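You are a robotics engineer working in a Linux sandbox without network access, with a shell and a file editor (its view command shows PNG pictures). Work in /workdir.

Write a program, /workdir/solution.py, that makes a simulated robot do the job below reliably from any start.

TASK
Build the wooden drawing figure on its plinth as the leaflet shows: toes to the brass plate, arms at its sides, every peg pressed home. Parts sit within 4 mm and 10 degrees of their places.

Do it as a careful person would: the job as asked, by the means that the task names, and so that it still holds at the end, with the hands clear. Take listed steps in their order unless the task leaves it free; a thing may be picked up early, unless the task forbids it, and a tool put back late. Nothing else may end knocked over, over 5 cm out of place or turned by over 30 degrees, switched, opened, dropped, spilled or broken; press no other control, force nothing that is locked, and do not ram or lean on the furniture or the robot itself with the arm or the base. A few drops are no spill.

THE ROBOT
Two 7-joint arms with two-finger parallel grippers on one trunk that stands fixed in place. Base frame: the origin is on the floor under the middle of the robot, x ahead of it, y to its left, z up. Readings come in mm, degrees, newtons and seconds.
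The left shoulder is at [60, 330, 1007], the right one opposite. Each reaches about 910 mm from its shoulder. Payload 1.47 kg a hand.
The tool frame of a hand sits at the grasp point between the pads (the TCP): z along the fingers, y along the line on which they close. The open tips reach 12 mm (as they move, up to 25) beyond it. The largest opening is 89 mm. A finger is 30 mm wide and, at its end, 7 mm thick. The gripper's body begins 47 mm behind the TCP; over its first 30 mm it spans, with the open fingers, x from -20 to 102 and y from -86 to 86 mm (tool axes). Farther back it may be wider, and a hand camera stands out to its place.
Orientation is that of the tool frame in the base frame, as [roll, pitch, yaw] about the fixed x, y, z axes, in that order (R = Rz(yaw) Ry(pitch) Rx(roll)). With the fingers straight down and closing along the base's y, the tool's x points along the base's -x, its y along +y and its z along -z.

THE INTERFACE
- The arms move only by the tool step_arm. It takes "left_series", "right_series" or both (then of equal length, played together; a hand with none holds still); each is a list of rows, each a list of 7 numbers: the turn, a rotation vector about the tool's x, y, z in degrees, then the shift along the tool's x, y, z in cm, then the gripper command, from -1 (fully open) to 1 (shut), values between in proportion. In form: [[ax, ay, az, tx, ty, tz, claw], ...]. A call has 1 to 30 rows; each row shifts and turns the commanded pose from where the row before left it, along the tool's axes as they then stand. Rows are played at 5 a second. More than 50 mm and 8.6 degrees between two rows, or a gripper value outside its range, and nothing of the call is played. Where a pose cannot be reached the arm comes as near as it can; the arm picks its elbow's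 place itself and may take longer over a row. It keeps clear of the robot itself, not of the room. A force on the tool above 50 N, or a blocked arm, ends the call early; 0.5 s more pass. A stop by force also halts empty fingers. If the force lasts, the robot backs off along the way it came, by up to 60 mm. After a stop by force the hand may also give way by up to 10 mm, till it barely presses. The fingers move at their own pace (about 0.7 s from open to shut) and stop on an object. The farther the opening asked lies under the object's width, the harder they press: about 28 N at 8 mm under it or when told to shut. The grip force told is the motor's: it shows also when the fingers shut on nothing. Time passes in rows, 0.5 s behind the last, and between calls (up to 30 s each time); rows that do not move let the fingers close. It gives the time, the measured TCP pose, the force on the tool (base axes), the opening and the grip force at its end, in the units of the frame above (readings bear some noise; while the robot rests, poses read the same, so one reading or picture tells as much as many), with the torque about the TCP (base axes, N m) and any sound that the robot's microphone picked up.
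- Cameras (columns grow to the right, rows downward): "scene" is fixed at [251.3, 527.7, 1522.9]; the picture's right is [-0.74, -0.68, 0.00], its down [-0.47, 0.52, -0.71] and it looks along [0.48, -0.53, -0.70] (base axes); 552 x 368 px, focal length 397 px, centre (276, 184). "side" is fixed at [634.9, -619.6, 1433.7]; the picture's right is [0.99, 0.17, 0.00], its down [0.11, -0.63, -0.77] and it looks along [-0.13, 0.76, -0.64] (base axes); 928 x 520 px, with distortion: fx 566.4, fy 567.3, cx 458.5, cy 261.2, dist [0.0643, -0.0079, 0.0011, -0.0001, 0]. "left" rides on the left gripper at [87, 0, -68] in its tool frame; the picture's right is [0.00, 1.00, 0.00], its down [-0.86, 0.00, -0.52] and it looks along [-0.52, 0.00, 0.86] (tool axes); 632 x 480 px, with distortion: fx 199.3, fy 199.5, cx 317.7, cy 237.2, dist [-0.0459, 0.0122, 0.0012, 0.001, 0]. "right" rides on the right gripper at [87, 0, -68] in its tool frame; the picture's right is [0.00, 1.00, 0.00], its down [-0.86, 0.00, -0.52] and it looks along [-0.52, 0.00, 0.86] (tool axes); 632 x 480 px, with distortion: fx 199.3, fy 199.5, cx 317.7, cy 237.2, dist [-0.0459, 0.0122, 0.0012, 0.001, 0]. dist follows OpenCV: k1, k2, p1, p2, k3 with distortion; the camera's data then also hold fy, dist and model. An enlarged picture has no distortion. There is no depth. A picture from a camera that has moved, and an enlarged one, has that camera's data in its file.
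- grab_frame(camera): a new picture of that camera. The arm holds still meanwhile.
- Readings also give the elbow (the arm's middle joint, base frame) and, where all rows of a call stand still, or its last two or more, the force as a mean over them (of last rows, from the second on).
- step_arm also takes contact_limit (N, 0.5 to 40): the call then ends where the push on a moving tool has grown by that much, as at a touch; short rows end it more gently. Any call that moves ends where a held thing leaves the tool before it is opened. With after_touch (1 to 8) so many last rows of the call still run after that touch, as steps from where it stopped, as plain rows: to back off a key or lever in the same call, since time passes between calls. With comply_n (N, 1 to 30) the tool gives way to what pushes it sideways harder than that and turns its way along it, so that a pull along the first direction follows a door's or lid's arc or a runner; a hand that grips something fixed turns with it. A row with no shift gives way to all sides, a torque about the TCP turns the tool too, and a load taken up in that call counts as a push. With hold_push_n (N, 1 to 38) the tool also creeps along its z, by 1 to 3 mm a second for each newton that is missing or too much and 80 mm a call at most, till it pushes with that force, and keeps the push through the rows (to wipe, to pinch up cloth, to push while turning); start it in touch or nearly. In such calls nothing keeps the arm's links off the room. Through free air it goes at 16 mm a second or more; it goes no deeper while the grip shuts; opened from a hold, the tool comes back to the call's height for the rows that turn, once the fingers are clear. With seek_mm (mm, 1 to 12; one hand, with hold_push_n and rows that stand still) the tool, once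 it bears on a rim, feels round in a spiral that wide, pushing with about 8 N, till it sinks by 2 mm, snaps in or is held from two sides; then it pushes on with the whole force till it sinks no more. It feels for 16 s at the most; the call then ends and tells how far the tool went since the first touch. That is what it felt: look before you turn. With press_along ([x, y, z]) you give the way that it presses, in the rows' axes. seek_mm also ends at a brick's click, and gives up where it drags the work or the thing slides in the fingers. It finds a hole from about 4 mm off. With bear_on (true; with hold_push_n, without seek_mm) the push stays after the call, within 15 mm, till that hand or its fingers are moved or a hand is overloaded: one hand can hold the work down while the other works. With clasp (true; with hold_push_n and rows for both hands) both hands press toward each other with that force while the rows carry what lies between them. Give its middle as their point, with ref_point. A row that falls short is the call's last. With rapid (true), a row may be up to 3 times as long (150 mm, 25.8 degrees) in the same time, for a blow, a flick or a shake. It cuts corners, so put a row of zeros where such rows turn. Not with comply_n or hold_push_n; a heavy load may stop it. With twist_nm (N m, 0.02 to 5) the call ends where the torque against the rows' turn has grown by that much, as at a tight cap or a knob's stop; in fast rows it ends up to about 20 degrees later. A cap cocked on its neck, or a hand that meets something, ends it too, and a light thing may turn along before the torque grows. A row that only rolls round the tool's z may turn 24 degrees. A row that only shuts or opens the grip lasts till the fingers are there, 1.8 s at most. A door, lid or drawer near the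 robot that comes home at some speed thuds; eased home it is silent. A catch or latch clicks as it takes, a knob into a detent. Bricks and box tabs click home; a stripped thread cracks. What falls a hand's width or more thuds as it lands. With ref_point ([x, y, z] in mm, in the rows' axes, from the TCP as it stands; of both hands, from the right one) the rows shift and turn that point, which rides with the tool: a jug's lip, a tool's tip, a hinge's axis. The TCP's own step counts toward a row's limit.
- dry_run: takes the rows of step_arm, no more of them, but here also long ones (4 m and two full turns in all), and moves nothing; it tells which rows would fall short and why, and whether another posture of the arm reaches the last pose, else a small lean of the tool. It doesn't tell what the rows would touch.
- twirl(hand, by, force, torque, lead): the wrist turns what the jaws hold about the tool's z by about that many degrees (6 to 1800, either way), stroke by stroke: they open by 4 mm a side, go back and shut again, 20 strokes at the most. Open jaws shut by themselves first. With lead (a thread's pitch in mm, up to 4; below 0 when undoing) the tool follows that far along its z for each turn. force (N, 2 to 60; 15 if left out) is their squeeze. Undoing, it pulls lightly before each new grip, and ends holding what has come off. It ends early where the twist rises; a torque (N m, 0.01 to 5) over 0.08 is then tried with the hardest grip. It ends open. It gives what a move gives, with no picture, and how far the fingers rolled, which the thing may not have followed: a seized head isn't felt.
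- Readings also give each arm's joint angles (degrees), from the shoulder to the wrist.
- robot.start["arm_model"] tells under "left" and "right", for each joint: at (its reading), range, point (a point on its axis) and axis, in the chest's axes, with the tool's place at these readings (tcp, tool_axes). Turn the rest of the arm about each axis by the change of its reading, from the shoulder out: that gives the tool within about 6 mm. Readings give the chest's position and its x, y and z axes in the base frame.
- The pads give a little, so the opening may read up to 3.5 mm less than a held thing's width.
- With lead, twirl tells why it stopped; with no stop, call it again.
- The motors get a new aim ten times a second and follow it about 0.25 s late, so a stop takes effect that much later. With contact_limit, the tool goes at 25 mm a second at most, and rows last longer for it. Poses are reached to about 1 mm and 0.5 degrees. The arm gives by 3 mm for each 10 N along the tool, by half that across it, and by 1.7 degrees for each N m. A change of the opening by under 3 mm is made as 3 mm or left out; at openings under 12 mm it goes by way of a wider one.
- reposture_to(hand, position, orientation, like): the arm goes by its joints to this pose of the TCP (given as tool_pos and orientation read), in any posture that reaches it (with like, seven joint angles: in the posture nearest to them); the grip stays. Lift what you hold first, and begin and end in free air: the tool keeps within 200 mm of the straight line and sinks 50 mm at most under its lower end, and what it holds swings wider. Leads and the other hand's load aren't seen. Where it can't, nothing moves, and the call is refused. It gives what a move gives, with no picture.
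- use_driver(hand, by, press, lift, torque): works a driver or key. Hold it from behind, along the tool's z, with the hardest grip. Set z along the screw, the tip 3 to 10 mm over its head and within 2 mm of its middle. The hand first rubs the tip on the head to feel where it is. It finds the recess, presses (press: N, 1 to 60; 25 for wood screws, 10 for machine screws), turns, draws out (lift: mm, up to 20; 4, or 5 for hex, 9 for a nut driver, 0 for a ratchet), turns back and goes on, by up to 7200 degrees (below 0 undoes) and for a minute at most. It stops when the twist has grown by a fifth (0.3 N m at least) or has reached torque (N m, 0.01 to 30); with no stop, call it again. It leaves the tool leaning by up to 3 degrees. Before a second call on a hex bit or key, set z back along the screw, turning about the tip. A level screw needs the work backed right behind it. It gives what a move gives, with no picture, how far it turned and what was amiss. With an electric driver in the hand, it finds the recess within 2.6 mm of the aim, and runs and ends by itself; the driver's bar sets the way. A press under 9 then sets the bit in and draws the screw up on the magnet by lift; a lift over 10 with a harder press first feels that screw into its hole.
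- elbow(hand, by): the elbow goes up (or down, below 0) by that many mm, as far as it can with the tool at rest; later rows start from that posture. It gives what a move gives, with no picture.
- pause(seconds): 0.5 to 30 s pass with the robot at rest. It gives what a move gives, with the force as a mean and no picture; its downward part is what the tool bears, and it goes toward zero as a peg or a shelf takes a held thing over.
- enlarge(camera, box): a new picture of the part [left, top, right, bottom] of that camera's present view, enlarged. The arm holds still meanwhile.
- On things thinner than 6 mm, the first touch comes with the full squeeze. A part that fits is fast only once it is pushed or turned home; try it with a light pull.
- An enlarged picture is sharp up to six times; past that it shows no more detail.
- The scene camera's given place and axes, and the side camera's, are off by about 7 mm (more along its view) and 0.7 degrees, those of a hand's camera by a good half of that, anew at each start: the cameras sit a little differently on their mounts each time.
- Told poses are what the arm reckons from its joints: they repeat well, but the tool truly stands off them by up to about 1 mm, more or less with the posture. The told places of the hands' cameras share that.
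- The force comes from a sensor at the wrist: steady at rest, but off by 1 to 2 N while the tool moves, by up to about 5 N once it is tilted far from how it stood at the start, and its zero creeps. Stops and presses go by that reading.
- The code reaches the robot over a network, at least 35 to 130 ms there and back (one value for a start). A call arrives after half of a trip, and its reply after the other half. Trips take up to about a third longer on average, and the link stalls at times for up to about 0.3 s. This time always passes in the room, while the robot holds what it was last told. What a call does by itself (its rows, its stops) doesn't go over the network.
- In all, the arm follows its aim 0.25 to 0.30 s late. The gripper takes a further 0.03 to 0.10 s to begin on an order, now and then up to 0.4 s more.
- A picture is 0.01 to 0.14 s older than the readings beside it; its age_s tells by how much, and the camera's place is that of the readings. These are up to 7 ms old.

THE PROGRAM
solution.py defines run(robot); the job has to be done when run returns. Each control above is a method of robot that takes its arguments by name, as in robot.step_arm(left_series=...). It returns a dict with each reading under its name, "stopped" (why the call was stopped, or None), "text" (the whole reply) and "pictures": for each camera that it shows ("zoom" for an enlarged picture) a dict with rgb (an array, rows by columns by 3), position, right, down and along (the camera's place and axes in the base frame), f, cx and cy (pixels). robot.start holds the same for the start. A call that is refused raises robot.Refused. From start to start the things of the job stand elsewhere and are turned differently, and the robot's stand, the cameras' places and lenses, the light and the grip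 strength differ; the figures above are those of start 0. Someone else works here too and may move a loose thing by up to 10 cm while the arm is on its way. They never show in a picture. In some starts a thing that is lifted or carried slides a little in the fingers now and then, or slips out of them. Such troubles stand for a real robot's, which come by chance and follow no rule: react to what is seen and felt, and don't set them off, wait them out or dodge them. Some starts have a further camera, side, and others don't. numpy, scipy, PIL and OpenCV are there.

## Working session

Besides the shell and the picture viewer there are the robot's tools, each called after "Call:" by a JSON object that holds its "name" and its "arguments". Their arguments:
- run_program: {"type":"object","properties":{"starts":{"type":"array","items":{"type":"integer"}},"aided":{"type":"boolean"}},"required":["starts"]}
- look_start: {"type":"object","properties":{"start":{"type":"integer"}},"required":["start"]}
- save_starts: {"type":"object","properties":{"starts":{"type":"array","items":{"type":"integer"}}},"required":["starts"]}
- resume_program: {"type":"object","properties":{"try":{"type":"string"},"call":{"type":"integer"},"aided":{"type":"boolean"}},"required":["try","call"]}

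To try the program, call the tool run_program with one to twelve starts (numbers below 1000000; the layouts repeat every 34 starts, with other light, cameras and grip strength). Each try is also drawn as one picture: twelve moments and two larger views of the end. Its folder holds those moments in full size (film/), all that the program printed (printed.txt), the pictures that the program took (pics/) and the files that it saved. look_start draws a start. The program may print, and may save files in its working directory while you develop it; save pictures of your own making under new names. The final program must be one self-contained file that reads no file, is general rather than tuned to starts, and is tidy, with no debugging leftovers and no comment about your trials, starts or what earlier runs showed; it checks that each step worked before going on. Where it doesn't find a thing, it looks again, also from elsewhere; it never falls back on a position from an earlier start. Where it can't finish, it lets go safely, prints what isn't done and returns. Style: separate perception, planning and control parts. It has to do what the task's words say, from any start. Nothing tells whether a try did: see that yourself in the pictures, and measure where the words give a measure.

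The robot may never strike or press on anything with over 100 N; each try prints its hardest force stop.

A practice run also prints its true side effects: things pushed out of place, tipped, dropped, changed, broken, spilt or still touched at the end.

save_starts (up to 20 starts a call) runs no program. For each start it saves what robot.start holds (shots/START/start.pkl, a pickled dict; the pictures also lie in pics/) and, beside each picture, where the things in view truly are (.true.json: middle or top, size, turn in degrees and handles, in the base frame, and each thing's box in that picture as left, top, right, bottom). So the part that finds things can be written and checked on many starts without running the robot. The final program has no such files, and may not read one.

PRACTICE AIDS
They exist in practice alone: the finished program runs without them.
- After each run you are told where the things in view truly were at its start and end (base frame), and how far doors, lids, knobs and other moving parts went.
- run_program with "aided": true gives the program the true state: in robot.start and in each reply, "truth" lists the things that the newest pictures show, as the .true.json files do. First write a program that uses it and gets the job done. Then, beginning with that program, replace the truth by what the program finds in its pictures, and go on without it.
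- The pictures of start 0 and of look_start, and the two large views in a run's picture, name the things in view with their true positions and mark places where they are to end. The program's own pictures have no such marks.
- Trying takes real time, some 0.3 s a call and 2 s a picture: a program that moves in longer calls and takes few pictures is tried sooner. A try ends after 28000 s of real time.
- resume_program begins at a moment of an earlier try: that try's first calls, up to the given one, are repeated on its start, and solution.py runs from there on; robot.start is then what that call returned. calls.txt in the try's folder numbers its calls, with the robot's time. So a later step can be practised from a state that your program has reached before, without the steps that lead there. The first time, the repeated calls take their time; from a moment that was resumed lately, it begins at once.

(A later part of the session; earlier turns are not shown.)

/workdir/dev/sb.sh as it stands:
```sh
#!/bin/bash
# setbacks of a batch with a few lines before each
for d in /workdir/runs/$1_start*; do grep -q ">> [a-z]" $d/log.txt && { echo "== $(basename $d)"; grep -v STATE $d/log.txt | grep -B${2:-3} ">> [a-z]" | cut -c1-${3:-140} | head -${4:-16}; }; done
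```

```bash
cd /workdir; dev/sb.sh 047 6 220 140
```

```text
== 047_start1015
1114 recheck arm 0.64 [ 0.6  0.5 -0.2] [-0.3  0.  -0.3] v 124
1118 creep right [ 0.6 -0.4  0.2] F [ 0.   0.1 -0.1] 
1120 shut right 19.20
1124 held arm 0.86 [-0.3 -0.3 -0.1] [ 0.9 -0.1  3.5] v [125] cpu 0
1124 placing ('right', 1.4, array([-0. ,  0.3, -1. ]))
1129    ! reposture_to heard: thud stopped (right hand): the held thing left the tool; the commanded pose is now the measured one
1131 >> arm: the right arm was held up: stopped (right hand): the held thing left the tool; the commanded pose is now the measured one
== 047_start1016
 571 PLAN thigh lean 85 [667. 257. 752.] left MOVE cost 2.41 w 74.67 open 88.80 tilt 20 cpu 5
 586 recheck thigh 0.87 [0.5 0.7 0.9] [ 0.4  0.5 -0.2] v 61
 591 creep left [-0.1  0.1  0. ] F [-0.2 -0.1 -0.1] 
 592 shut left 74.40
 596 LAY
 600    ! reposture_to stopped (left hand): the held thing left the tool; the commanded pose is now the measured one
 601 >> thigh: the left arm was held up: stopped (left hand): the held thing left the tool; the commanded pose is now the measured one
--
1622    ! step_arm heard: snap 
1624 press 10 2.7:4 2.0:8 0.6:10 -3.8:10* -3.6:3 lat 0.4 off [-0.2 -0.1]
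1630 press 22 2.3:8 2.2:13 2.1:18 2.0:22 2.3:3 lat 0.4 off [-0.6  0.1]
1633 seated head 0.80 [-0.   0.1  0.1] [ 0.3 -0.4 -0. ] v [158, 159]
1633 check head dz 0.1 yaw 0.0 v 159 0.74 cam [ 0.3 -0.2  0.1]
1633 DONE head
1633 >> while parking: the left arm found no free way
== 047_start1017
 236 shut right 15.10
 239 held foot 0.51 [ 8.1 -2.1  0.9] [-1.  23.5  0.6] v [26] cpu 0
 239 handed right
 239 placing None
 239 HANDOVER [621.   1. 862.] w 8.30 gap 4.87
 246 held foot 0.28 [-0.1  0.2 -0.2] [ 0.  -0.6 -0.3] v [27, 28] cpu 0
 249 >> foot: it does not show in the fingers
== 047_start1019
1314 seated arm 0.56 [ 0.1 -1.5 -1.5] [ 0.2  0.3 -0.7] v [140, 141]
1314 held arm 0.51 [-18.1   1.5  -7.4] [-3.7  1.7 -6.3] v [142, 143] cpu 1
1314 figure [ 1.6 -0.1  0.1] 0.64 0.69 0.48 dev [ 0.6  0.9 -0.1] v [142, 143] eyes [(-88, 0), (101, 34)]
1329 held arm 0.32 [ 4.7 -1.2 -6.3] [ 4.  -2.9  3.6] v [144, 145, 146] cpu 1
1329 figure [-1.4 -0.2 -0. ] 0.78 0.63 0.38 dev [-0.1  0.4 -0.2] v [144, 145, 146] eyes [(-86, 11), (100, 34), (-149, 14)]
1333 creep right [-0.6  1.9  6.2] F [0.3 0.4 1.5] STOP
1333 >> arm: it met something over its place
== 047_start1020
 622 DONE left thigh
 622 PLAN thigh lean 85 [679. 282. 752.] left direct cost 5.72 w 23.10 open 30.10 tilt 55 cpu 4
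 635 recheck thigh 0.92 [0.1 0.6 0.4] [-0.  -0.3 -0. ] v 68
 639 creep left [-0.4  0.5  0.1] F [-0.2  0.2  0.2] 
 640 shut left 22.40
 643    ! step_arm stopped in row 3 (left hand): the held thing left the tool; the commanded pose is now the measured one
 644 >> thigh: the left hand was held up: stopped in row 3 (left hand): the held thing left the tool; the commanded pose is now the measured one
== 047_start1023
 233 check left foot dz 0.1 yaw -0.5 v 24 0.24 cam [-0.3  0.2 -2.4]
 233 DONE left foot
 233 PLAN foot lean 92 [697. 381. 749.] left MOVE cost 2.35 w 39.59 open 55.59 tilt 0 cpu 4
 254 recheck foot 0.80 [-0.9  0.1  0.1] [-4.3  0.2  0.3] v 25
 260 creep left [ 0.2 -0.1  0.3] F [ 0.2 -0.2  0.3] 
 261 shut left 0.00
 262 >> foot: the fingers did not take it as planned
```

```bash
cd /workdir; cat src/90_job.py
```

```text
class Job:
    """Builds the figure step by step, checking each move, and tries anew after a setback."""

    TRIES = 12  # for each step
    SEARCHES = 5  # for a part that is not found
    SEEN = 0.4  # the agreement from which a part counts as being where it is expected
    ASKEW = 6.0  # the angle from which a part is turned straight
    SEARCH = [0 * Z, 0 * Z] + [1.8 * bearing(angle) for angle in (0, 180, 60, 240, 120, 300)]  # aims around a hole

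    def __init__(self, robot):
        self.rig = Rig(robot)
        self.hands = self.rig.hands
        self.scene = self.overview = None  # what is known, and the latest survey
        self.pressed = {"plinth"}  # the places whose pegs are home
        self.doubts = []  # parts that may have moved a little
        self.lost = True  # whether the whole table has to be looked over
        self.surveys = self.misses = 0
        self.failed_grips = []

    def run(self):
        for shape in dict.fromkeys(step.shape for step in STEPS):
            if not self.build([step for step in STEPS if step.shape is shape]):
                break
        self.finish()

    def build(self, steps):
        """Does the steps of one kind of part, and tells whether all of them are done."""
        self.failed_grips, self.misses = [], 0
        for _ in range(self.TRIES * len(steps)):
            try:
                self.update(steps)
                self.advance(max((step for step in steps if step.name not in self.pressed), key=self._urgency))
            except Setback as setback:
                print(f"{steps[0].shape.name}: {setback}")
                self.recover()
            if self.pressed.issuperset(step.name for step in steps):
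                return True
            if self.misses == self.SEARCHES:
                break
        return False

    def _urgency(self, step):
        """Of two like steps, one that is begun comes first, then the one farther from the robot."""
        return step.name in self.scene.figure, self.scene.target(step)[0, 3]

    def advance(self, step):
        if step.name not in self.scene.figure:
            hand = next((hand for hand in self.hands.values() if hand.shape is step.shape), None) or self.fetch(step)
            if hand is None:
                return
            self.insert(*self.ready_to_place(hand, step), step)
        self.check(step)
        if step.name in self.pressed:
            return
        if abs(self.scene.askew(step, self.scene.figure[step.name])) > self.ASKEW:
            self.straighten(step)
        else:
            self.press_from_above(step)

    def fetch(self, step):
        """Gives the hand that has picked up a part for a step; None where the part was only laid into the open."""
        if all(part.shape is not step.shape for part in self.scene.loose) and not self.search(step.shape):
            self.misses += 1
            raise Setback("it was not found")
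        parts = [part for part in self.scene.loose if part.shape is step.shape]
        part, stance, only_move = Planner(self.scene, step).pick(parts, self.failed_grips)
        if part is None:
            self.lost = True
            raise Setback("there is no way to take it")
        hand = self.pick_up(part, stance, only_move)
        if not only_move:
            return hand
        if in_the_open(self.rig.relief, part.middle):
            return self.lay_down(hand, [self.rig.random.choice((-45, 0, 45))])  # so that it comes to rest in another way
        return self.lay_down(hand)

    # ---- looking

    def _map(self, without=()):
        self.rig.relief = Relief(self.scene.things(without))

    def update(self, steps):
        """Brings the scene up to date as far as is needed."""
        while self.doubts and not self.lost:
            part = self.doubts.pop()
            self.lost = not self.inspect(part, [part.shape])
        if not self.lost:
            at_hand = [part.shape for part in self.scene.loose] + [hand.shape for hand in self.hands.values()]
            self.lost = steps[0].shape not in at_hand and any(step.name not in self.scene.figure for step in steps)
        if self.lost:
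            self.survey()
        self._map()

    def survey(self):
        """Looks over the whole table and then closely at each part that seems to lie about."""
        rig, before = self.rig, self.scene
        rig.relief = Relief(UNSEEN + (before.things() if before else []))
        views, fingers = [], []
        for side in SIDES:
            views += rig.tour(side, min(25 * self.surveys, 60))
            if before is None:
                fingers.append(rig.fingers(side))
                fit_mount(*fingers[-1])
        self.surveys += 1
        survey = Survey(views)
        scene = survey.fixtures(fingers)
        if scene is None:
            raise Setback("the plinth or a board was not found")
        scene.held = [hand.shape for hand in self.hands.values()]
        unconfirmed = survey.known_parts(scene, before, self.pressed)
        settle(scene.things([scene.leaflet]), views, loose_views=views, fingers=fingers)
        guesses = unconfirmed + self.doubts + survey.strays(scene, min(5 + 5 * self.surveys, 30))
        self.scene, self.overview, self.doubts, self.lost = scene, survey, [], False
        self._map()
        for guess in guesses:
            if scene.missing() and not covered(guess.middle, scene.things()):
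                self.inspect(guess, scene.missing())

    def search(self, shape):
        """Looks closely at the patches that stand out from the table, whatever they looked like from afar."""
        known = self.scene.things()
        points = self.overview.places(shape, self.overview.cues(known), known, 2 + 2 * self.surveys)
        return any(self.inspect(Thing(shape, pose(None, point - shape.middle)), [shape]) for point in points[:16])

    def inspect(self, guess, shapes):
        """Looks from two sides at a place where a part may lie, and enters the part that is there in the scene."""
        rig, known, point, views = self.rig, self.scene.things(), guess.middle, []
        probes = point + 9 * np.array([X, -X, Y, -Y, Z])
        span = 50 + 2.2 * max(shape.radius for shape in shapes)
        for side in SIDES if point[1] > 0 else SIDES[::-1]:
            rig.park(other(side))
            while len(views) < 2 and rig.observe(side, probes, known, (40, 55, 70), [view.eye for view in views]):
                views.append(rig.picture(side, point, span))
            if len(views) == 2:
                break
        score, part = max((match_near(shape, point, views, known, True, [guess.pose] * (shape is guess.shape))
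                           for shape in set(shapes)), key=lambda pair: pair[0])
        if score < 0.6 or any(overlap(part, thing) > 3 for thing in known):
            return False
        self.scene.loose.append(part)
        self._map()
        return True

    def measure_hold(self, hand, views):
        """Finds how the part really sits in the fingers."""
        part = hand.part
        if hand.opening < 3:
            raise Setback("it slipped out of the fingers")
        score = fit_held(part, hand.tool, views, self.scene.things())
        if not (hand.holds(hand.hold.width) if score is None else score > self.SEEN):
            raise Setback("it does not show in the fingers")
        hand.hold.tool = inverse(part.pose) @ hand.tool

    def _own_view(self, hand):
        part = hand.part
        centre = part.middle if hand.shape is not ARM else place(part.pose, (12, 0, -20))
        return self.rig.picture(hand.side, centre, min(2 * hand.shape.radius, 80) + 35)

    # ---- handling

    def _approach(self, part, stance):
        """Brings the open hand over a part and looks at it. Gives the tool pose for taking it; None if it is not there."""
        rig, hand, expected = self.rig, self.hands[stance.side], part.pose
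        rig.withdraw(hand.side)
        hand.grip(stance.opening)
        rig.come_over(hand.side, stance.tool, 40)
        hand.rest()
        score = recheck(part, [rig.picture(hand.side, part.middle, 2 * part.shape.radius + 35)], self.scene.things())
        distance, angle = unlike(part.shape, part.pose, expected)
        return corrected(stance.tool, part.pose @ inverse(expected)) if score > self.SEEN and distance < 5 and angle < 10 else None

    @staticmethod
    def _close_on(hand, tool):
        hand.move(shifted(tool, (hand.aim[2, 3] - tool[2, 3]) * Z))
        if hand.creep(tool, 5):
            if hand.tool[2, 3] > tool[2, 3] + 2:
                raise Setback("the fingers met something on their way down")
            hand.glide(shifted(hand.aim, 1.5 * Z))
        hand.grip(0)

    def pick_up(self, part, stance, rough):
        rig, hand = self.rig, self.hands[stance.side]
        self.failed_grips.append(stance.grip)  # till it has served
        tool = self._approach(part, stance)
        self.scene.loose.remove(part)
        self.doubts.append(part)
        if tool is None:
            self.failed_grips.pop()
            raise Setback("it is not where it was seen")
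        self._close_on(hand, tool)
        if not (hand.holds(stance.grip.width) or rough and hand.opening > 0.5 * stance.grip.width):
            hand.grip(stance.opening)
            raise Setback("the fingers did not take it as planned")
        hand.shape, hand.hold = part.shape, Grip(stance.grip.tool, stance.grip.width)
        self.doubts.remove(part)
        self._map()
        if hand.glide(shifted(hand.aim, (PEG + 4) * Z), 4, contact_limit=12):
            raise Setback("it did not come up freely")
        if part.shape is ARM:
            hand.move(shifted(tool, doorstep(ARM, part.pose)))
        rig.withdraw(hand.side)
        if hand.opening < 3:
            raise Setback("it slipped out of the fingers")
        if rough:
            self.failed_grips.pop()
        return hand

    def lay_down(self, hand, tilts=range(-45, 46, 5)):
        """Lays the held part on a free spot of the table, where it is looked at anew."""
        tool = laying(self.scene, hand.side, hand.hold, hand.shape, hand.tool[:3, 3], tilts)
        if tool is None:
            raise Setback("there is no free spot for it")
        self.rig.come_over(hand.side, tool)
        if hand.creep(tool):
            hand.glide(shifted(hand.aim, 1.0 * Z))
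        self.doubts.append(hand.part)
        self.let_go(hand, 10)
        self.rig.withdraw(hand.side)

    @staticmethod
    def let_go(hand, gap):
        hand.grip(max(hand.opening, hand.hold.width) + gap)
        hand.shape = hand.hold = None

    def ready_to_place(self, hand, step):
        """Passes the part to the other hand where that is needed. Gives the hand that is to place it, and its stance."""
        planner = Planner(self.scene, step)
        self.measure_hold(hand, [self._own_view(hand)])
        for _ in range(4):
            stance = planner.placing(hand.side, hand.hold)
            if stance is not None:
                return hand, stance
            meeting = planner.handover(hand.side, hand.hold, False, 2.2) or planner.handover(hand.side, hand.hold, True, 1)
            if meeting is None:
                break
            hand = self.hand_over(hand, meeting)
        raise Setback("it can't be placed from this grip")

    def hand_over(self, giver, meeting):
        """Gives the hand that holds the part afterwards: still the giver, if the part has slid too far for the plan."""
        rig, taker, grip = self.rig, self.hands[other(giver.side)], meeting.grip

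        def grasp(back):
            return giver.part.pose @ grip.tool @ pose(None, -back * Z)

        rig.withdraw(taker.side)
        taker.grip(grip.width + Handover.GAP)
        rig.travel(giver.side, meeting.joints[giver.side])
        rig.travel(taker.side, taker.linkage.follow(meeting.joints[taker.side], grasp(Handover.RUN_UP)), make_way=False)
        start = taker.aim
        try:
            for back in (55, 22):
                taker.move(grasp(back))
                span = min(2 * giver.shape.radius, 80) + 35
                self.measure_hold(giver, [rig.picture(taker.side, grasp(-15)[:3, 3], span), self._own_view(giver)])
                if Handover.gaps(giver.hold, Handover.extents(grip, -1)[None])[0] < 0.5:
                    return giver
            if taker.creep(grasp(0)) and apart(taker.tool, grasp(0))[0] > 1.5:
                raise Setback("the hands met before the part was reached")
            taker.grip(0)
            if not taker.holds(grip.width):
                raise Setback("the second hand did not take it")
            taker.shape, taker.hold = giver.shape, Grip(grip.tool, grip.width)
            self.let_go(giver, Handover.GAP - 3)
            giver.move(giver.aim @ pose(None, -Handover.RUN_UP * Z))
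        finally:
            if taker.shape is None:
                taker.grip(grip.width + Handover.GAP)
                taker.glide(start)
        self.measure_hold(taker, [self._own_view(taker)])
        return taker

    # ---- building

    def _seated_tool(self, hand, step):
        """The tool pose that puts the held part into its place."""
        held = hand.part.pose
        frames = likenesses(step.shape, self.scene.target(step), held)
        return min(frames, key=lambda frame: apart(frame, held)[1]) @ hand.hold.tool

    def _sight(self, hand, step, sides):
        """Measures the held part and its place in the same pictures. Tells whether the part showed well.

        Beside the hand's own camera, the other one looks from where it is watching and from so many new sides."""
        rig, scene, part, watcher = self.rig, self.scene, hand.part, other(hand.side)
        hole, figure = scene.target(step)[:3, 3], list(scene.figure.values())
        probes = np.vstack([hole + 7 * np.array([X, -X, Y, -Y]) + Z, place(part.pose, np.outer((-7, -3, 2, 8), Z))])
        centre, span = (hole + part.pose[:3, 3]) / 2 + 5 * Z, 80 + 25 * (step.shape.radius > 25)
        views = [rig.picture(side, centre, span) for side in (hand.side, watcher) if side == hand.side or rig.sees(side, centre)]
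        for _ in range(sides):
            if rig.observe(watcher, probes, scene.things(), (12, 25, 40), [view.eye for view in views]):
                views.append(rig.picture(watcher, centre, span))
        for view in views[1:]:
            align(view, figure, scene.things() + [part])
        seen = (fit_held(part, hand.tool, views, scene.things(), figure[-2:]) or 0) > self.SEEN
        fit_figure(scene, views, [part])
        if min(agreement(scene.figure[name], views, scene.things() + [part], 0.6) for name in step.bearers) < 0.3:
            self.lost = True
            raise Setback("the figure is not where it was seen")
        if seen:
            hand.hold.tool = inverse(part.pose) @ hand.tool
        return seen

    def _hover(self, hand, step, sides):
        """Lines the held part up over its hole. Gives the tool pose at which the part is home."""
        for _ in range(4):
            seen, sides = self._sight(hand, step, sides), 1
            seated = self._seated_tool(hand, step)
            if seen and np.linalg.norm((seated - hand.tool)[:2, 3]) < 4 and apart(seated, hand.tool)[1] < 4:
                return seated
            if hand.creep(shifted(seated, (PEG + 12) * Z), 6):
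                raise Setback("it met something over its place")
        raise Setback("it can't be lined up with its hole")

    def _enter(self, hand, step, seated):
        """Lowers the peg into its hole, feeling for the way, and presses on it. Tells whether it went in."""
        link, peg = self.rig.link, self.scene.target(step)[:3, 3]
        if hand.creep(shifted(seated, (PEG + 3.5) * Z), 6):
            return False
        hand.rest(2)
        unloaded, snaps = hand.force, link.snaps
        if hand.creep(shifted(seated, 2.5 * Z), 4, 2):
            hand.press(peg, unloaded, 6.5 if step.shape.swings else 12, seated[2, 3] + 4)
        if hand.opening < 3:
            raise Setback("it slipped out of the fingers")
        if hand.tool[2, 3] > seated[2, 3] + 5:
            return False
        if step.shape.swings and link.snaps == snaps:
            self._square(hand, step)
        if step.shape is not ARM or np.linalg.norm((place(hand.tool, 18 * Z) - peg)[:2]) < 14:
            hand.press(peg, unloaded, 22, seated[2, 3] - 2)
        if link.snaps > snaps:
            self.pressed.add(step.name)
            return True
        hand.hold.tool = inverse(shifted(hand.part.pose, max(peg[2] - hand.part.pose[2, 3], 0) * Z)) @ hand.tool
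        return not self._sight(hand, step, 0) or (hand.part.pose - self.scene.target(step))[2, 3] < 4.5

    def _square(self, hand, step):
        """Turns the held part on its peg till it faces as it should. It can't be turned once it has snapped in."""
        for _ in range(3):
            part = self.scene.expected(step)
            part.pose = shifted(part.pose, 2 * Z)
            angle = self.scene.askew(step, part) if self._view_seated(part) > self.SEEN else 0
            if abs(angle) < self.ASKEW / 2:
                return
            hand.glide(swung(hand.aim, part.pose[:3, 3], angle), 2, contact_limit=8)
            hand.hold.tool = inverse(swung(part.pose, part.pose[:3, 3], angle)) @ hand.tool

    def insert(self, hand, stance, step):
        """Sets the held part's peg into its hole, presses on it and lets go."""
        rig, scene = self.rig, self.scene
        hover = shifted(stance.tool, doorstep(step.shape, stance.frame))
        rig.come_over(hand.side, hover)
        if hand.creep(hover, 6, 5):
            self.lost = True
            raise Setback("it met something over the figure")
        for attempt, offset in enumerate(self.SEARCH):
            if attempt < 2 or attempt % 3 == 2:
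                seated = self._hover(hand, step, 1 if rig.sees(other(hand.side), scene.target(step)[:3, 3]) else 2)
            if self._enter(hand, step, shifted(seated, offset)):
                break
            hand.move(shifted(hand.aim, 12 * Z))
        else:
            raise Setback("its peg did not find the hole")
        scene.figure[step.name] = scene.expected(step)
        self.let_go(hand, stance.opening - stance.grip.width)
        self._map()
        rig.withdraw(hand.side)

    def _view_seated(self, part):
        """Measures a part in its place against the rest of the figure, and gives its agreement."""
        rig, joint, things = self.rig, place(part.pose, 10 * Z), self.scene.things([part]) + [part]
        for side in SIDES:
            if not any(rig.sees(camera, joint) for camera in SIDES):
                rig.observe(side, joint + 15 * np.array([X, -X, Y, -Y]), things, (12, 25, 40))
        views = [rig.picture(side, joint, 100) for side in SIDES if rig.sees(side, joint)]
        rest = [thing for thing in self.scene.figure.values() if thing is not part]
        for view in views:
            align(view, rest, things)
        return fit_seated(part, views, things, rest)

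    def check(self, step):
        """Looks whether the part of a step stands in its place, and gives how high it stands over it."""
        part = self.scene.figure[step.name]
        if self._view_seated(part) < 0.3 and step.name not in self.pressed:
            del self.scene.figure[step.name]
            self.lost = True
            raise Setback("it does not stand in its place")
        return (part.pose - self.scene.target(step))[2, 3]

    def straighten(self, step):
        """Takes hold of a part that stands askew and is not yet pressed home, and turns it on its peg."""
        part = self.scene.figure[step.name]
        stance = twisting(self.scene, part)
        tool = None if stance is None else self._approach(part, stance)
        if tool is None:
            raise Setback("it stands askew and can't be taken")
        hand, peg, angle = self.hands[stance.side], part.pose[:3, 3], self.scene.askew(step, part)
        self._close_on(hand, tool)
        hand.glide(swung(hand.aim, peg, angle), 2, contact_limit=8)
        hand.grip(stance.opening)
        part.pose = swung(part.pose, peg, angle)
        self._map()
        self.rig.withdraw(hand.side)

    def press_from_above(self, step):
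        """Presses a part home with the shut fingertips. One that does not snap has to bear the full force and sit flush."""
        rig, scene, part = self.rig, self.scene, self.scene.figure[step.name]
        top, stance = top_of(step.shape), poking(scene, part)
        if stance is None:
            raise Setback("its top can't be reached")
        hand = self.hands[stance.side]
        rig.withdraw(hand.side)
        hand.grip(0)
        rig.come_over(hand.side, stance.tool)
        hand.rest()
        fit_figure(scene, [rig.picture(hand.side, place(part.pose, top - 15 * Z), 110)])
        tool = shifted(stance.tool, place(part.pose, top) - place(stance.frame, top))
        hand.move(shifted(tool, 8 * Z))
        hand.rest(2)
        unloaded, snaps = hand.force, rig.link.snaps
        hand.creep(shifted(tool, -1 * Z), 4, 2)
        borne = hand.press(place(part.pose, top), unloaded, 30, tool[2, 3] - 6) > 27
        rig.withdraw(hand.side)
        if rig.link.snaps == snaps and (not borne or self.check(step) > 2.5):
            raise Setback("it did not go home")
        self.pressed.add(step.name)

    # ---- ending

    def recover(self, giving_up=False):
        """Gets the hands into free air and empty; a part is kept while it is not known where there is room for it."""
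        for hand in self.hands.values():
            try:
                if hand.shape is not None and hand.opening < 3:
                    hand.shape = hand.hold = None
                    self.lost = True
                if self.scene is not None:
                    self.rig.relief = Relief(self.scene.things() + self.doubts)
                self.rig.withdraw(hand.side)
                if hand.shape is not None and (giving_up or not self.lost):
                    self.lay_down(hand)
            except Setback as setback:
                print(f"while recovering: {setback}")

    def finish(self):
        self.recover(giving_up=True)
        for side in SIDES:
            try:
                self.rig.park(side)
            except Setback as setback:
                print(f"while parking: {setback}")
        faults = [f"{step.name}: {fault}" for step in STEPS for fault in filter(None, [self._fault(step)])]
        print(f"Not done. {'; '.join(faults)}." if faults else "The figure is built.")

    def _fault(self, step):
        if step.name not in self.pressed:
            return "not pressed into its place"
        return "stands askew" if abs(self.scene.askew(step, self.scene.figure[step.name])) > 10 else None


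def run(robot):
    Job(robot).run()
```

```bash
cd /workdir; cat src/80_hand.py src/85_rig.py; tail -8 runs/047_start1016/log.txt; ls runs/047_start1016; tail -12 runs/047_start1016/calls.txt
```

```text
# ======================================================================================================================
# CONTROL
# ======================================================================================================================

class Setback(Exception):
    """A step did not go as planned; the job looks again and tries anew."""


class Link:
    """The calls to the robot, with the newest readings and a count of the snaps heard."""

    def __init__(self, robot):
        self.robot = robot
        self.readings = dict(robot.start)
        self.snaps = 0

    def call(self, name, **arguments):
        reply = getattr(self.robot, name)(**arguments)
        self.readings.update(reply)
        self.snaps += sum(line.count("snap") for line in reply["text"].splitlines() if line.startswith("heard"))
        return reply


class Hand:
    """One arm with its gripper. Rows are relative, so the pose last commanded is kept here."""

    STAGE = np.array([20, 18, 22, 20, 28, 20, 35])  # the most that each joint turns in one call

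    def __init__(self, link, side):
        self.link, self.side, self.linkage = link, side, LINKAGES[side]
        self.aim = self.tool
        self.claw = 1 - 2 * min(self.opening / FULL_OPENING, 1)
        self.shape = None  # of the part in the fingers
        self.hold = None  # how it is held

    def _reading(self, name):
        return np.array(self.link.readings[f"{self.side}_{name}"], float)

    @property
    def tool(self):
        roll, pitch, yaw = self._reading("orientation")
        return pose(turn(Z, yaw) @ turn(Y, pitch) @ turn(X, roll), self._reading("tool_pos"))

    @property
    def eye(self):
        return place(self.tool, EYE)

    @property
    def joints(self):
        return self._reading("joint angles")

    @property
    def opening(self):
        return float(self._reading("opening"))

    @property
    def force(self):
        return self._reading("ft_force")

    @property
    def part(self):
        """The part in the fingers, where it is now."""
        return Thing(self.shape, self.tool @ inverse(self.hold.tool))

    def holds(self, width):
        return width - 5 < self.opening < width + 2.5

    def _play(self, rows, **options):
        """Plays rows, and tells whether all of them were played in full."""
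        for first in range(0, len(rows), 30):
            series = [[float(value) for value in (*row, self.claw)] for row in rows[first:first + 30]]
            reply = self.link.call("step_arm", **{f"{self.side}_series": series}, **options)
            if reply["stopped"] or "out of reach" in reply["text"]:
                return False
        return True

    def rest(self, rows=1):
        self._play([np.zeros(6)] * rows)

    def grip(self, opening):
        self.claw = float(np.clip(1 - 2 * opening / FULL_OPENING, -1, 1))
        self.rest()

    def _rows(self, target, step):
        start = self.aim
        spin, shift = to_rotvec(start[:3, :3].T @ target[:3, :3]), target[:3, 3] - start[:3, 3]
        count = int(max(np.linalg.norm(shift) / step, np.degrees(np.linalg.norm(spin)) / 4)) + 1
        return [np.r_[np.degrees(spin), (start[:3, :3] @ from_rotvec(spin * n / count)).T @ shift / 10] / count
                for n in range(count)] + [np.zeros(6)]

    def glide(self, target, step=25.0, **options):
        """Moves the aim on a straight line, by at most so many mm a row. Gives the reason if the arm was stopped.

        Where a row falls short, the move is taken up again from where the tool stands."""
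        for _ in range(3):
            if self._play(self._rows(target, step), **options):
                self.aim = target
                return None
            stopped = self.link.readings["stopped"]
            self.rest(2)
            self.aim = self.tool
            if stopped:
                return stopped
        if apart(self.tool, target)[0] > 6:
            raise Setback(f"the {self.side} hand can't reach so far")
        return None

    def move(self, target, step=25.0, **options):
        """Goes straight to a pose through free air, and checks that it got there."""
        stopped = self.glide(target, step, **options)
        distance, angle = apart(self.tool, target)
        if stopped or distance > 6 or angle > 2.5:
            self.aim = self.tool
            raise Setback(f"the {self.side} hand was held up: {stopped or 'out of reach'}")

    def creep(self, target, limit=4.0, step=4.0):
        """Goes slowly toward a pose, allowing for the way the arm stands off its aim, and stops at a touch."""
        way = target[:3, 3] - self.tool[:3, 3]
        for goal in [shifted(target, -30 * unit(way))] * bool(np.linalg.norm(way) > 60) + [target]:
            offset = np.clip(self.aim[:3, 3] - self.tool[:3, 3], -3, 3)
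            stopped = self.glide(shifted(goal, offset), step, contact_limit=limit)
            if stopped:
                return stopped
        return None

    def press(self, at, unloaded, limit, deepest):
        """Pushes straight down on a point, harder and harder till a snap is heard. Gives the force that it came to.

        The arm gives under the load, so its aim is set ahead by that much and the tool stays over the point."""
        path, snaps, lever = self.tool, self.link.snaps, at - self.tool[:3, 3]
        for _ in range(24):
            force = self.force - unloaded
            if self.link.snaps > snaps or force[2] > limit or self.tool[2, 3] < deepest:
                break
            touching = force[2] > 1.2
            path[:3, 3] = np.r_[path[:2, 3] + 0.15 * force[:2] * touching, self.tool[2, 3] - 1.6 * (not touching)]
            shift, spin = self.linkage.give(self.joints, (force[2] + 3) * touching * Z, self.tool[:3, 3] + lever)
            if self.glide(pose(from_rotvec(-spin) @ path[:3, :3], path[:3, 3] - shift)):
                break
        path[2, 3] = self.tool[2, 3]
        self.glide(path, 4)
        return force[2]

    def swing(self, joints):
        """Goes to a posture on a straight line in joint space, and tells whether the arm kept to that line.

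        The stages are short, so that the robot has no cause to choose another way."""
        start = self.joints
        count = int(np.abs((joints - start) / self.STAGE).max()) + 1
        for stage in np.linspace(start, joints, count + 1)[1:]:
            try:
                self._reposture(stage)
            except self.link.robot.Refused:
                self.move(self.linkage.tool(stage))
            if np.linalg.norm(self.linkage.balls(self.joints) - self.linkage.balls(stage), axis=1).max() > 30:
                return False
        return True

    def _reposture(self, joints):
        target = self.linkage.tool(joints)
        r = target[:3, :3]
        pitch = np.arctan2(-r[2, 0], np.hypot(r[0, 0], r[1, 0]))
        angles = np.degrees([np.arctan2(r[2, 1], r[2, 2]), pitch, np.arctan2(r[1, 0], r[0, 0])])
        stopped = self.link.call("reposture_to", hand=self.side, position=target[:3, 3].tolist(),
                                 orientation=angles.tolist(), like=joints.tolist())["stopped"]
        self.aim = target
        if stopped or apart(self.tool, target)[0] > 7:
            self.rest(2)
            self.aim = self.tool
            raise Setback(f"the {self.side} arm was held up: {stopped or 'it fell short'}")



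class Rig:
    """Both arms with their cameras: travels through free air and takes pictures."""

    # For the left camera, and mirrored for the right one: the eye, what it looks at, and which way is up.
    TOUR = np.array([((400, 70, 1060), (630, 200, 750), Z), ((670, 60, 1085), (620, 70, 750), -Y),
                     ((640, 320, 1085), (615, 260, 750), X), ((430, 420, 1060), (620, 170, 750), Z)])
    MIRRORS = {"left": np.array([1, 1, 1]), "right": np.array([1, -1, 1])}

    def __init__(self, robot):
        self.link = Link(robot)
        self.hands = {side: Hand(self.link, side) for side in SIDES}
        self.mounts = {side: Mount() for side in SIDES}
        self.lenses = {side: {key: robot.start["pictures"][side][key] for key in ("f", "cx", "cy")} for side in SIDES}
        self.relief = Relief(UNSEEN)
        self.random = np.random.default_rng(0)

    def space(self, side, alone=False):
        hand, partner = self.hands[side], self.hands[other(side)]
        load = place(inverse(hand.hold.tool), hand.shape.skin[::12]) if hand.shape else None
        return Space(side, self.relief, None if alone else partner.joints, hand.opening, load)

    def withdraw(self, side):
        """Lifts a hand into free air: straight up, or as steeply as the arm's reach allows."""
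        hand = self.hands[side]
        for _ in range(3):
            rise = self.space(side).rise_needed(hand.aim)
            if rise < 1:
                break
            inward = unit((hand.linkage.shoulder - hand.aim[:3, 3]) * (1, 1, 0))
            targets = [shifted(hand.aim, rise * (Z + slant * inward)) for slant in (0, 0.2, 0.5, 1, 2)]
            hand.move(next((target for target in targets if hand.linkage.follow(hand.joints, target) is not None), targets[0]))

    def park(self, side):
        hand, parked = self.hands[side], pose(DOWN @ turn(Y, 20), self.MIRRORS[side] * (350, 380, 1100))
        if apart(hand.tool, parked)[0] > 10:
            self.travel(side, self.space(side, alone=True).posture(parked)[0], make_way=False)

    def travel(self, side, joints, make_way=True, beyond=()):
        """Goes through free air to a posture. The other arm makes way, also for the postures that are to follow."""
        if joints is None:
            raise Setback(f"the {side} arm has no posture for its next place")
        hand = self.hands[side]
        self.withdraw(side)
        way = np.vstack([np.linspace(hand.joints, joints, 30)[1:], *beyond])
        if make_way and not self.space(side).arm_clear(way).all():
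            self.park(other(side))
        if not self._go(side, joints):
            raise Setback(f"the {side} arm found no free way")

    def _go(self, side, joints):
        """Follows a free way to a posture, and plans anew where the arm strays from it. Tells whether it got there."""
        hand = self.hands[side]
        for _ in range(4):
            route = self.space(side).route(hand.joints, joints, self.random)
            if route is None or all(hand.swing(posture) for posture in route):
                return route is not None
        return False

    def come_over(self, side, tool, least=0.0):
        """Brings a hand into free air straight over a pose, in a posture from which it can go down to it."""
        hand, space = self.hands[side], self.space(side, alone=True)
        rise = max(space.rise_needed(tool), least)
        joints, _ = space.posture(tool, hand.joints, rise)
        if joints is None:
            joints, _ = space.posture(tool, None, rise)
        below = None if joints is None else hand.linkage.follow(joints, tool)
        self.travel(side, joints, beyond=[] if below is None else [below])

    def observe(self, side, probes, covers, elevations, other_eyes=()):
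        """Takes a camera to where it sees some points well. Tells whether there is such a place."""
        hand, partner, space = self.hands[side], self.hands[other(side)], self.space(side)
        space.gap += 10
        covers = covers + [Thing(Gripper.at(partner.opening), partner.tool)]
        self.withdraw(side)
        for joints in itertools.islice(viewpoints(space, hand.joints, probes, covers, elevations, other_eyes), 6):
            if self._go(side, joints):
                hand.rest()
                return True
        return False

    def sees(self, side, point):
        """Whether a point is near a camera and well within its picture."""
        right, down, along = EYE_AXES @ (place(inverse(self.hands[side].tool), point) - EYE)
        return along < 400 and abs(right) < 0.8 * along and abs(down) < 0.9 * along

    def picture(self, side, centre, span):
        """An enlarged picture that is so many mm high around a point."""
        lens = self.lenses[side]
        right, down, along = EYE_AXES @ (place(inverse(self.hands[side].tool), centre) - EYE)
        pixel = np.array([lens["cx"], lens["cy"]]) + lens["f"] * np.array([right, down]) / along
        return self._enlarged(side, pixel, 480 * along / (lens["f"] * span))

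    def _enlarged(self, side, pixel, zoom):
        size = np.array([632, 480])
        half = size / 2 / np.clip(zoom, 1.2, 6)
        pixel = np.clip(pixel, half, size - half)
        reply = self.link.call("enlarge", camera=side, box=np.r_[pixel - half, pixel + half].tolist())
        grippers = [Thing(Gripper.at(hand.opening), hand.tool) for hand in self.hands.values()]
        return View(reply["pictures"]["zoom"], self.mounts[side], grippers)

    def fingers(self, side):
        """A hand's fingers and a view of them, which shows how the camera sits, though hardly how far off."""
        hand = self.hands[side]
        hand.grip(40)
        view = self._enlarged(side, (self.lenses[side]["cx"], 300), 3)
        plates = Thing(finger_plates(hand.opening), hand.tool)
        return Tie(plates, hand.tool, (0.3, 0.3, 3, 0.1, 0.1, 0.1), axes=turn_onto(Z, 20 * Z - EYE)), view

    def tour(self, side, spread):
        """A camera's views of the table, from places that stray from the usual ones by about a spread."""
        self.park(other(side))
        views, hand, space = [], self.hands[side], self.space(side)
        for eye, target, up in self.TOUR * self.MIRRORS[side]:
            eye = eye + spread * self.random.uniform(-1, 1, 3)
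            for drawn in (0, 0.15, 0.3, 0.45):
                tool = camera_pose(eye + drawn * (space.linkage.shoulder - eye) * (1, 1, 0), target, up)
                tool = camera_pose(place(tool, EYE) + 1.3 * space.rise_needed(tool) * Z, target, up)
                joints = None if space.rise_needed(tool) else space.posture(tool, hand.joints)[0]
                if joints is not None:
                    self.travel(side, joints)
                    hand.rest()
                    views.append(self._enlarged(side, (self.lenses[side]["cx"], 172), 1.9))
                    break
        return views
1624 press 10 2.7:4 2.0:8 0.6:10 -3.8:10* -3.6:3 lat 0.4 off [-0.2 -0.1]
1630 press 22 2.3:8 2.2:13 2.1:18 2.0:22 2.3:3 lat 0.4 off [-0.6  0.1]
1633 seated head 0.80 [-0.   0.1  0.1] [ 0.3 -0.4 -0. ] v [158, 159]
1633 check head dz 0.1 yaw 0.0 v 159 0.74 cam [ 0.3 -0.2  0.1]
1633 DONE head
1633 >> while parking: the left arm found no free way
1644 >> The figure is built.
1644 real 1282 cpu 164
calls.txt
dump.pkl
film
film.png
log.txt
ov
pics
printed.txt
solution.py
state_0182.pkl
state_0240.pkl
state_0350.pkl
state_0439.pkl
state_0506.pkl
state_0571.pkl
state_0722.pkl
state_0803.pkl
state_0918.pkl
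state_1005.pkl
state_1086.pkl
state_1150.pkl
state_1204.pkl
state_1245.pkl
state_1313.pkl
state_1442.pkl
state_1553.pkl
1224 1627.1 s step_arm
1225 1628.2 s step_arm
1226 1630.2 s step_arm
1227 1631.3 s step_arm
1228 1632.8 s step_arm
1229 1632.9 s enlarge
1230 1633.1 s enlarge
1231 1637.5 s reposture_to
1232 1638.9 s reposture_to
1233 1640.9 s reposture_to
1234 1642.2 s reposture_to
1235 1643.5 s reposture_to
```

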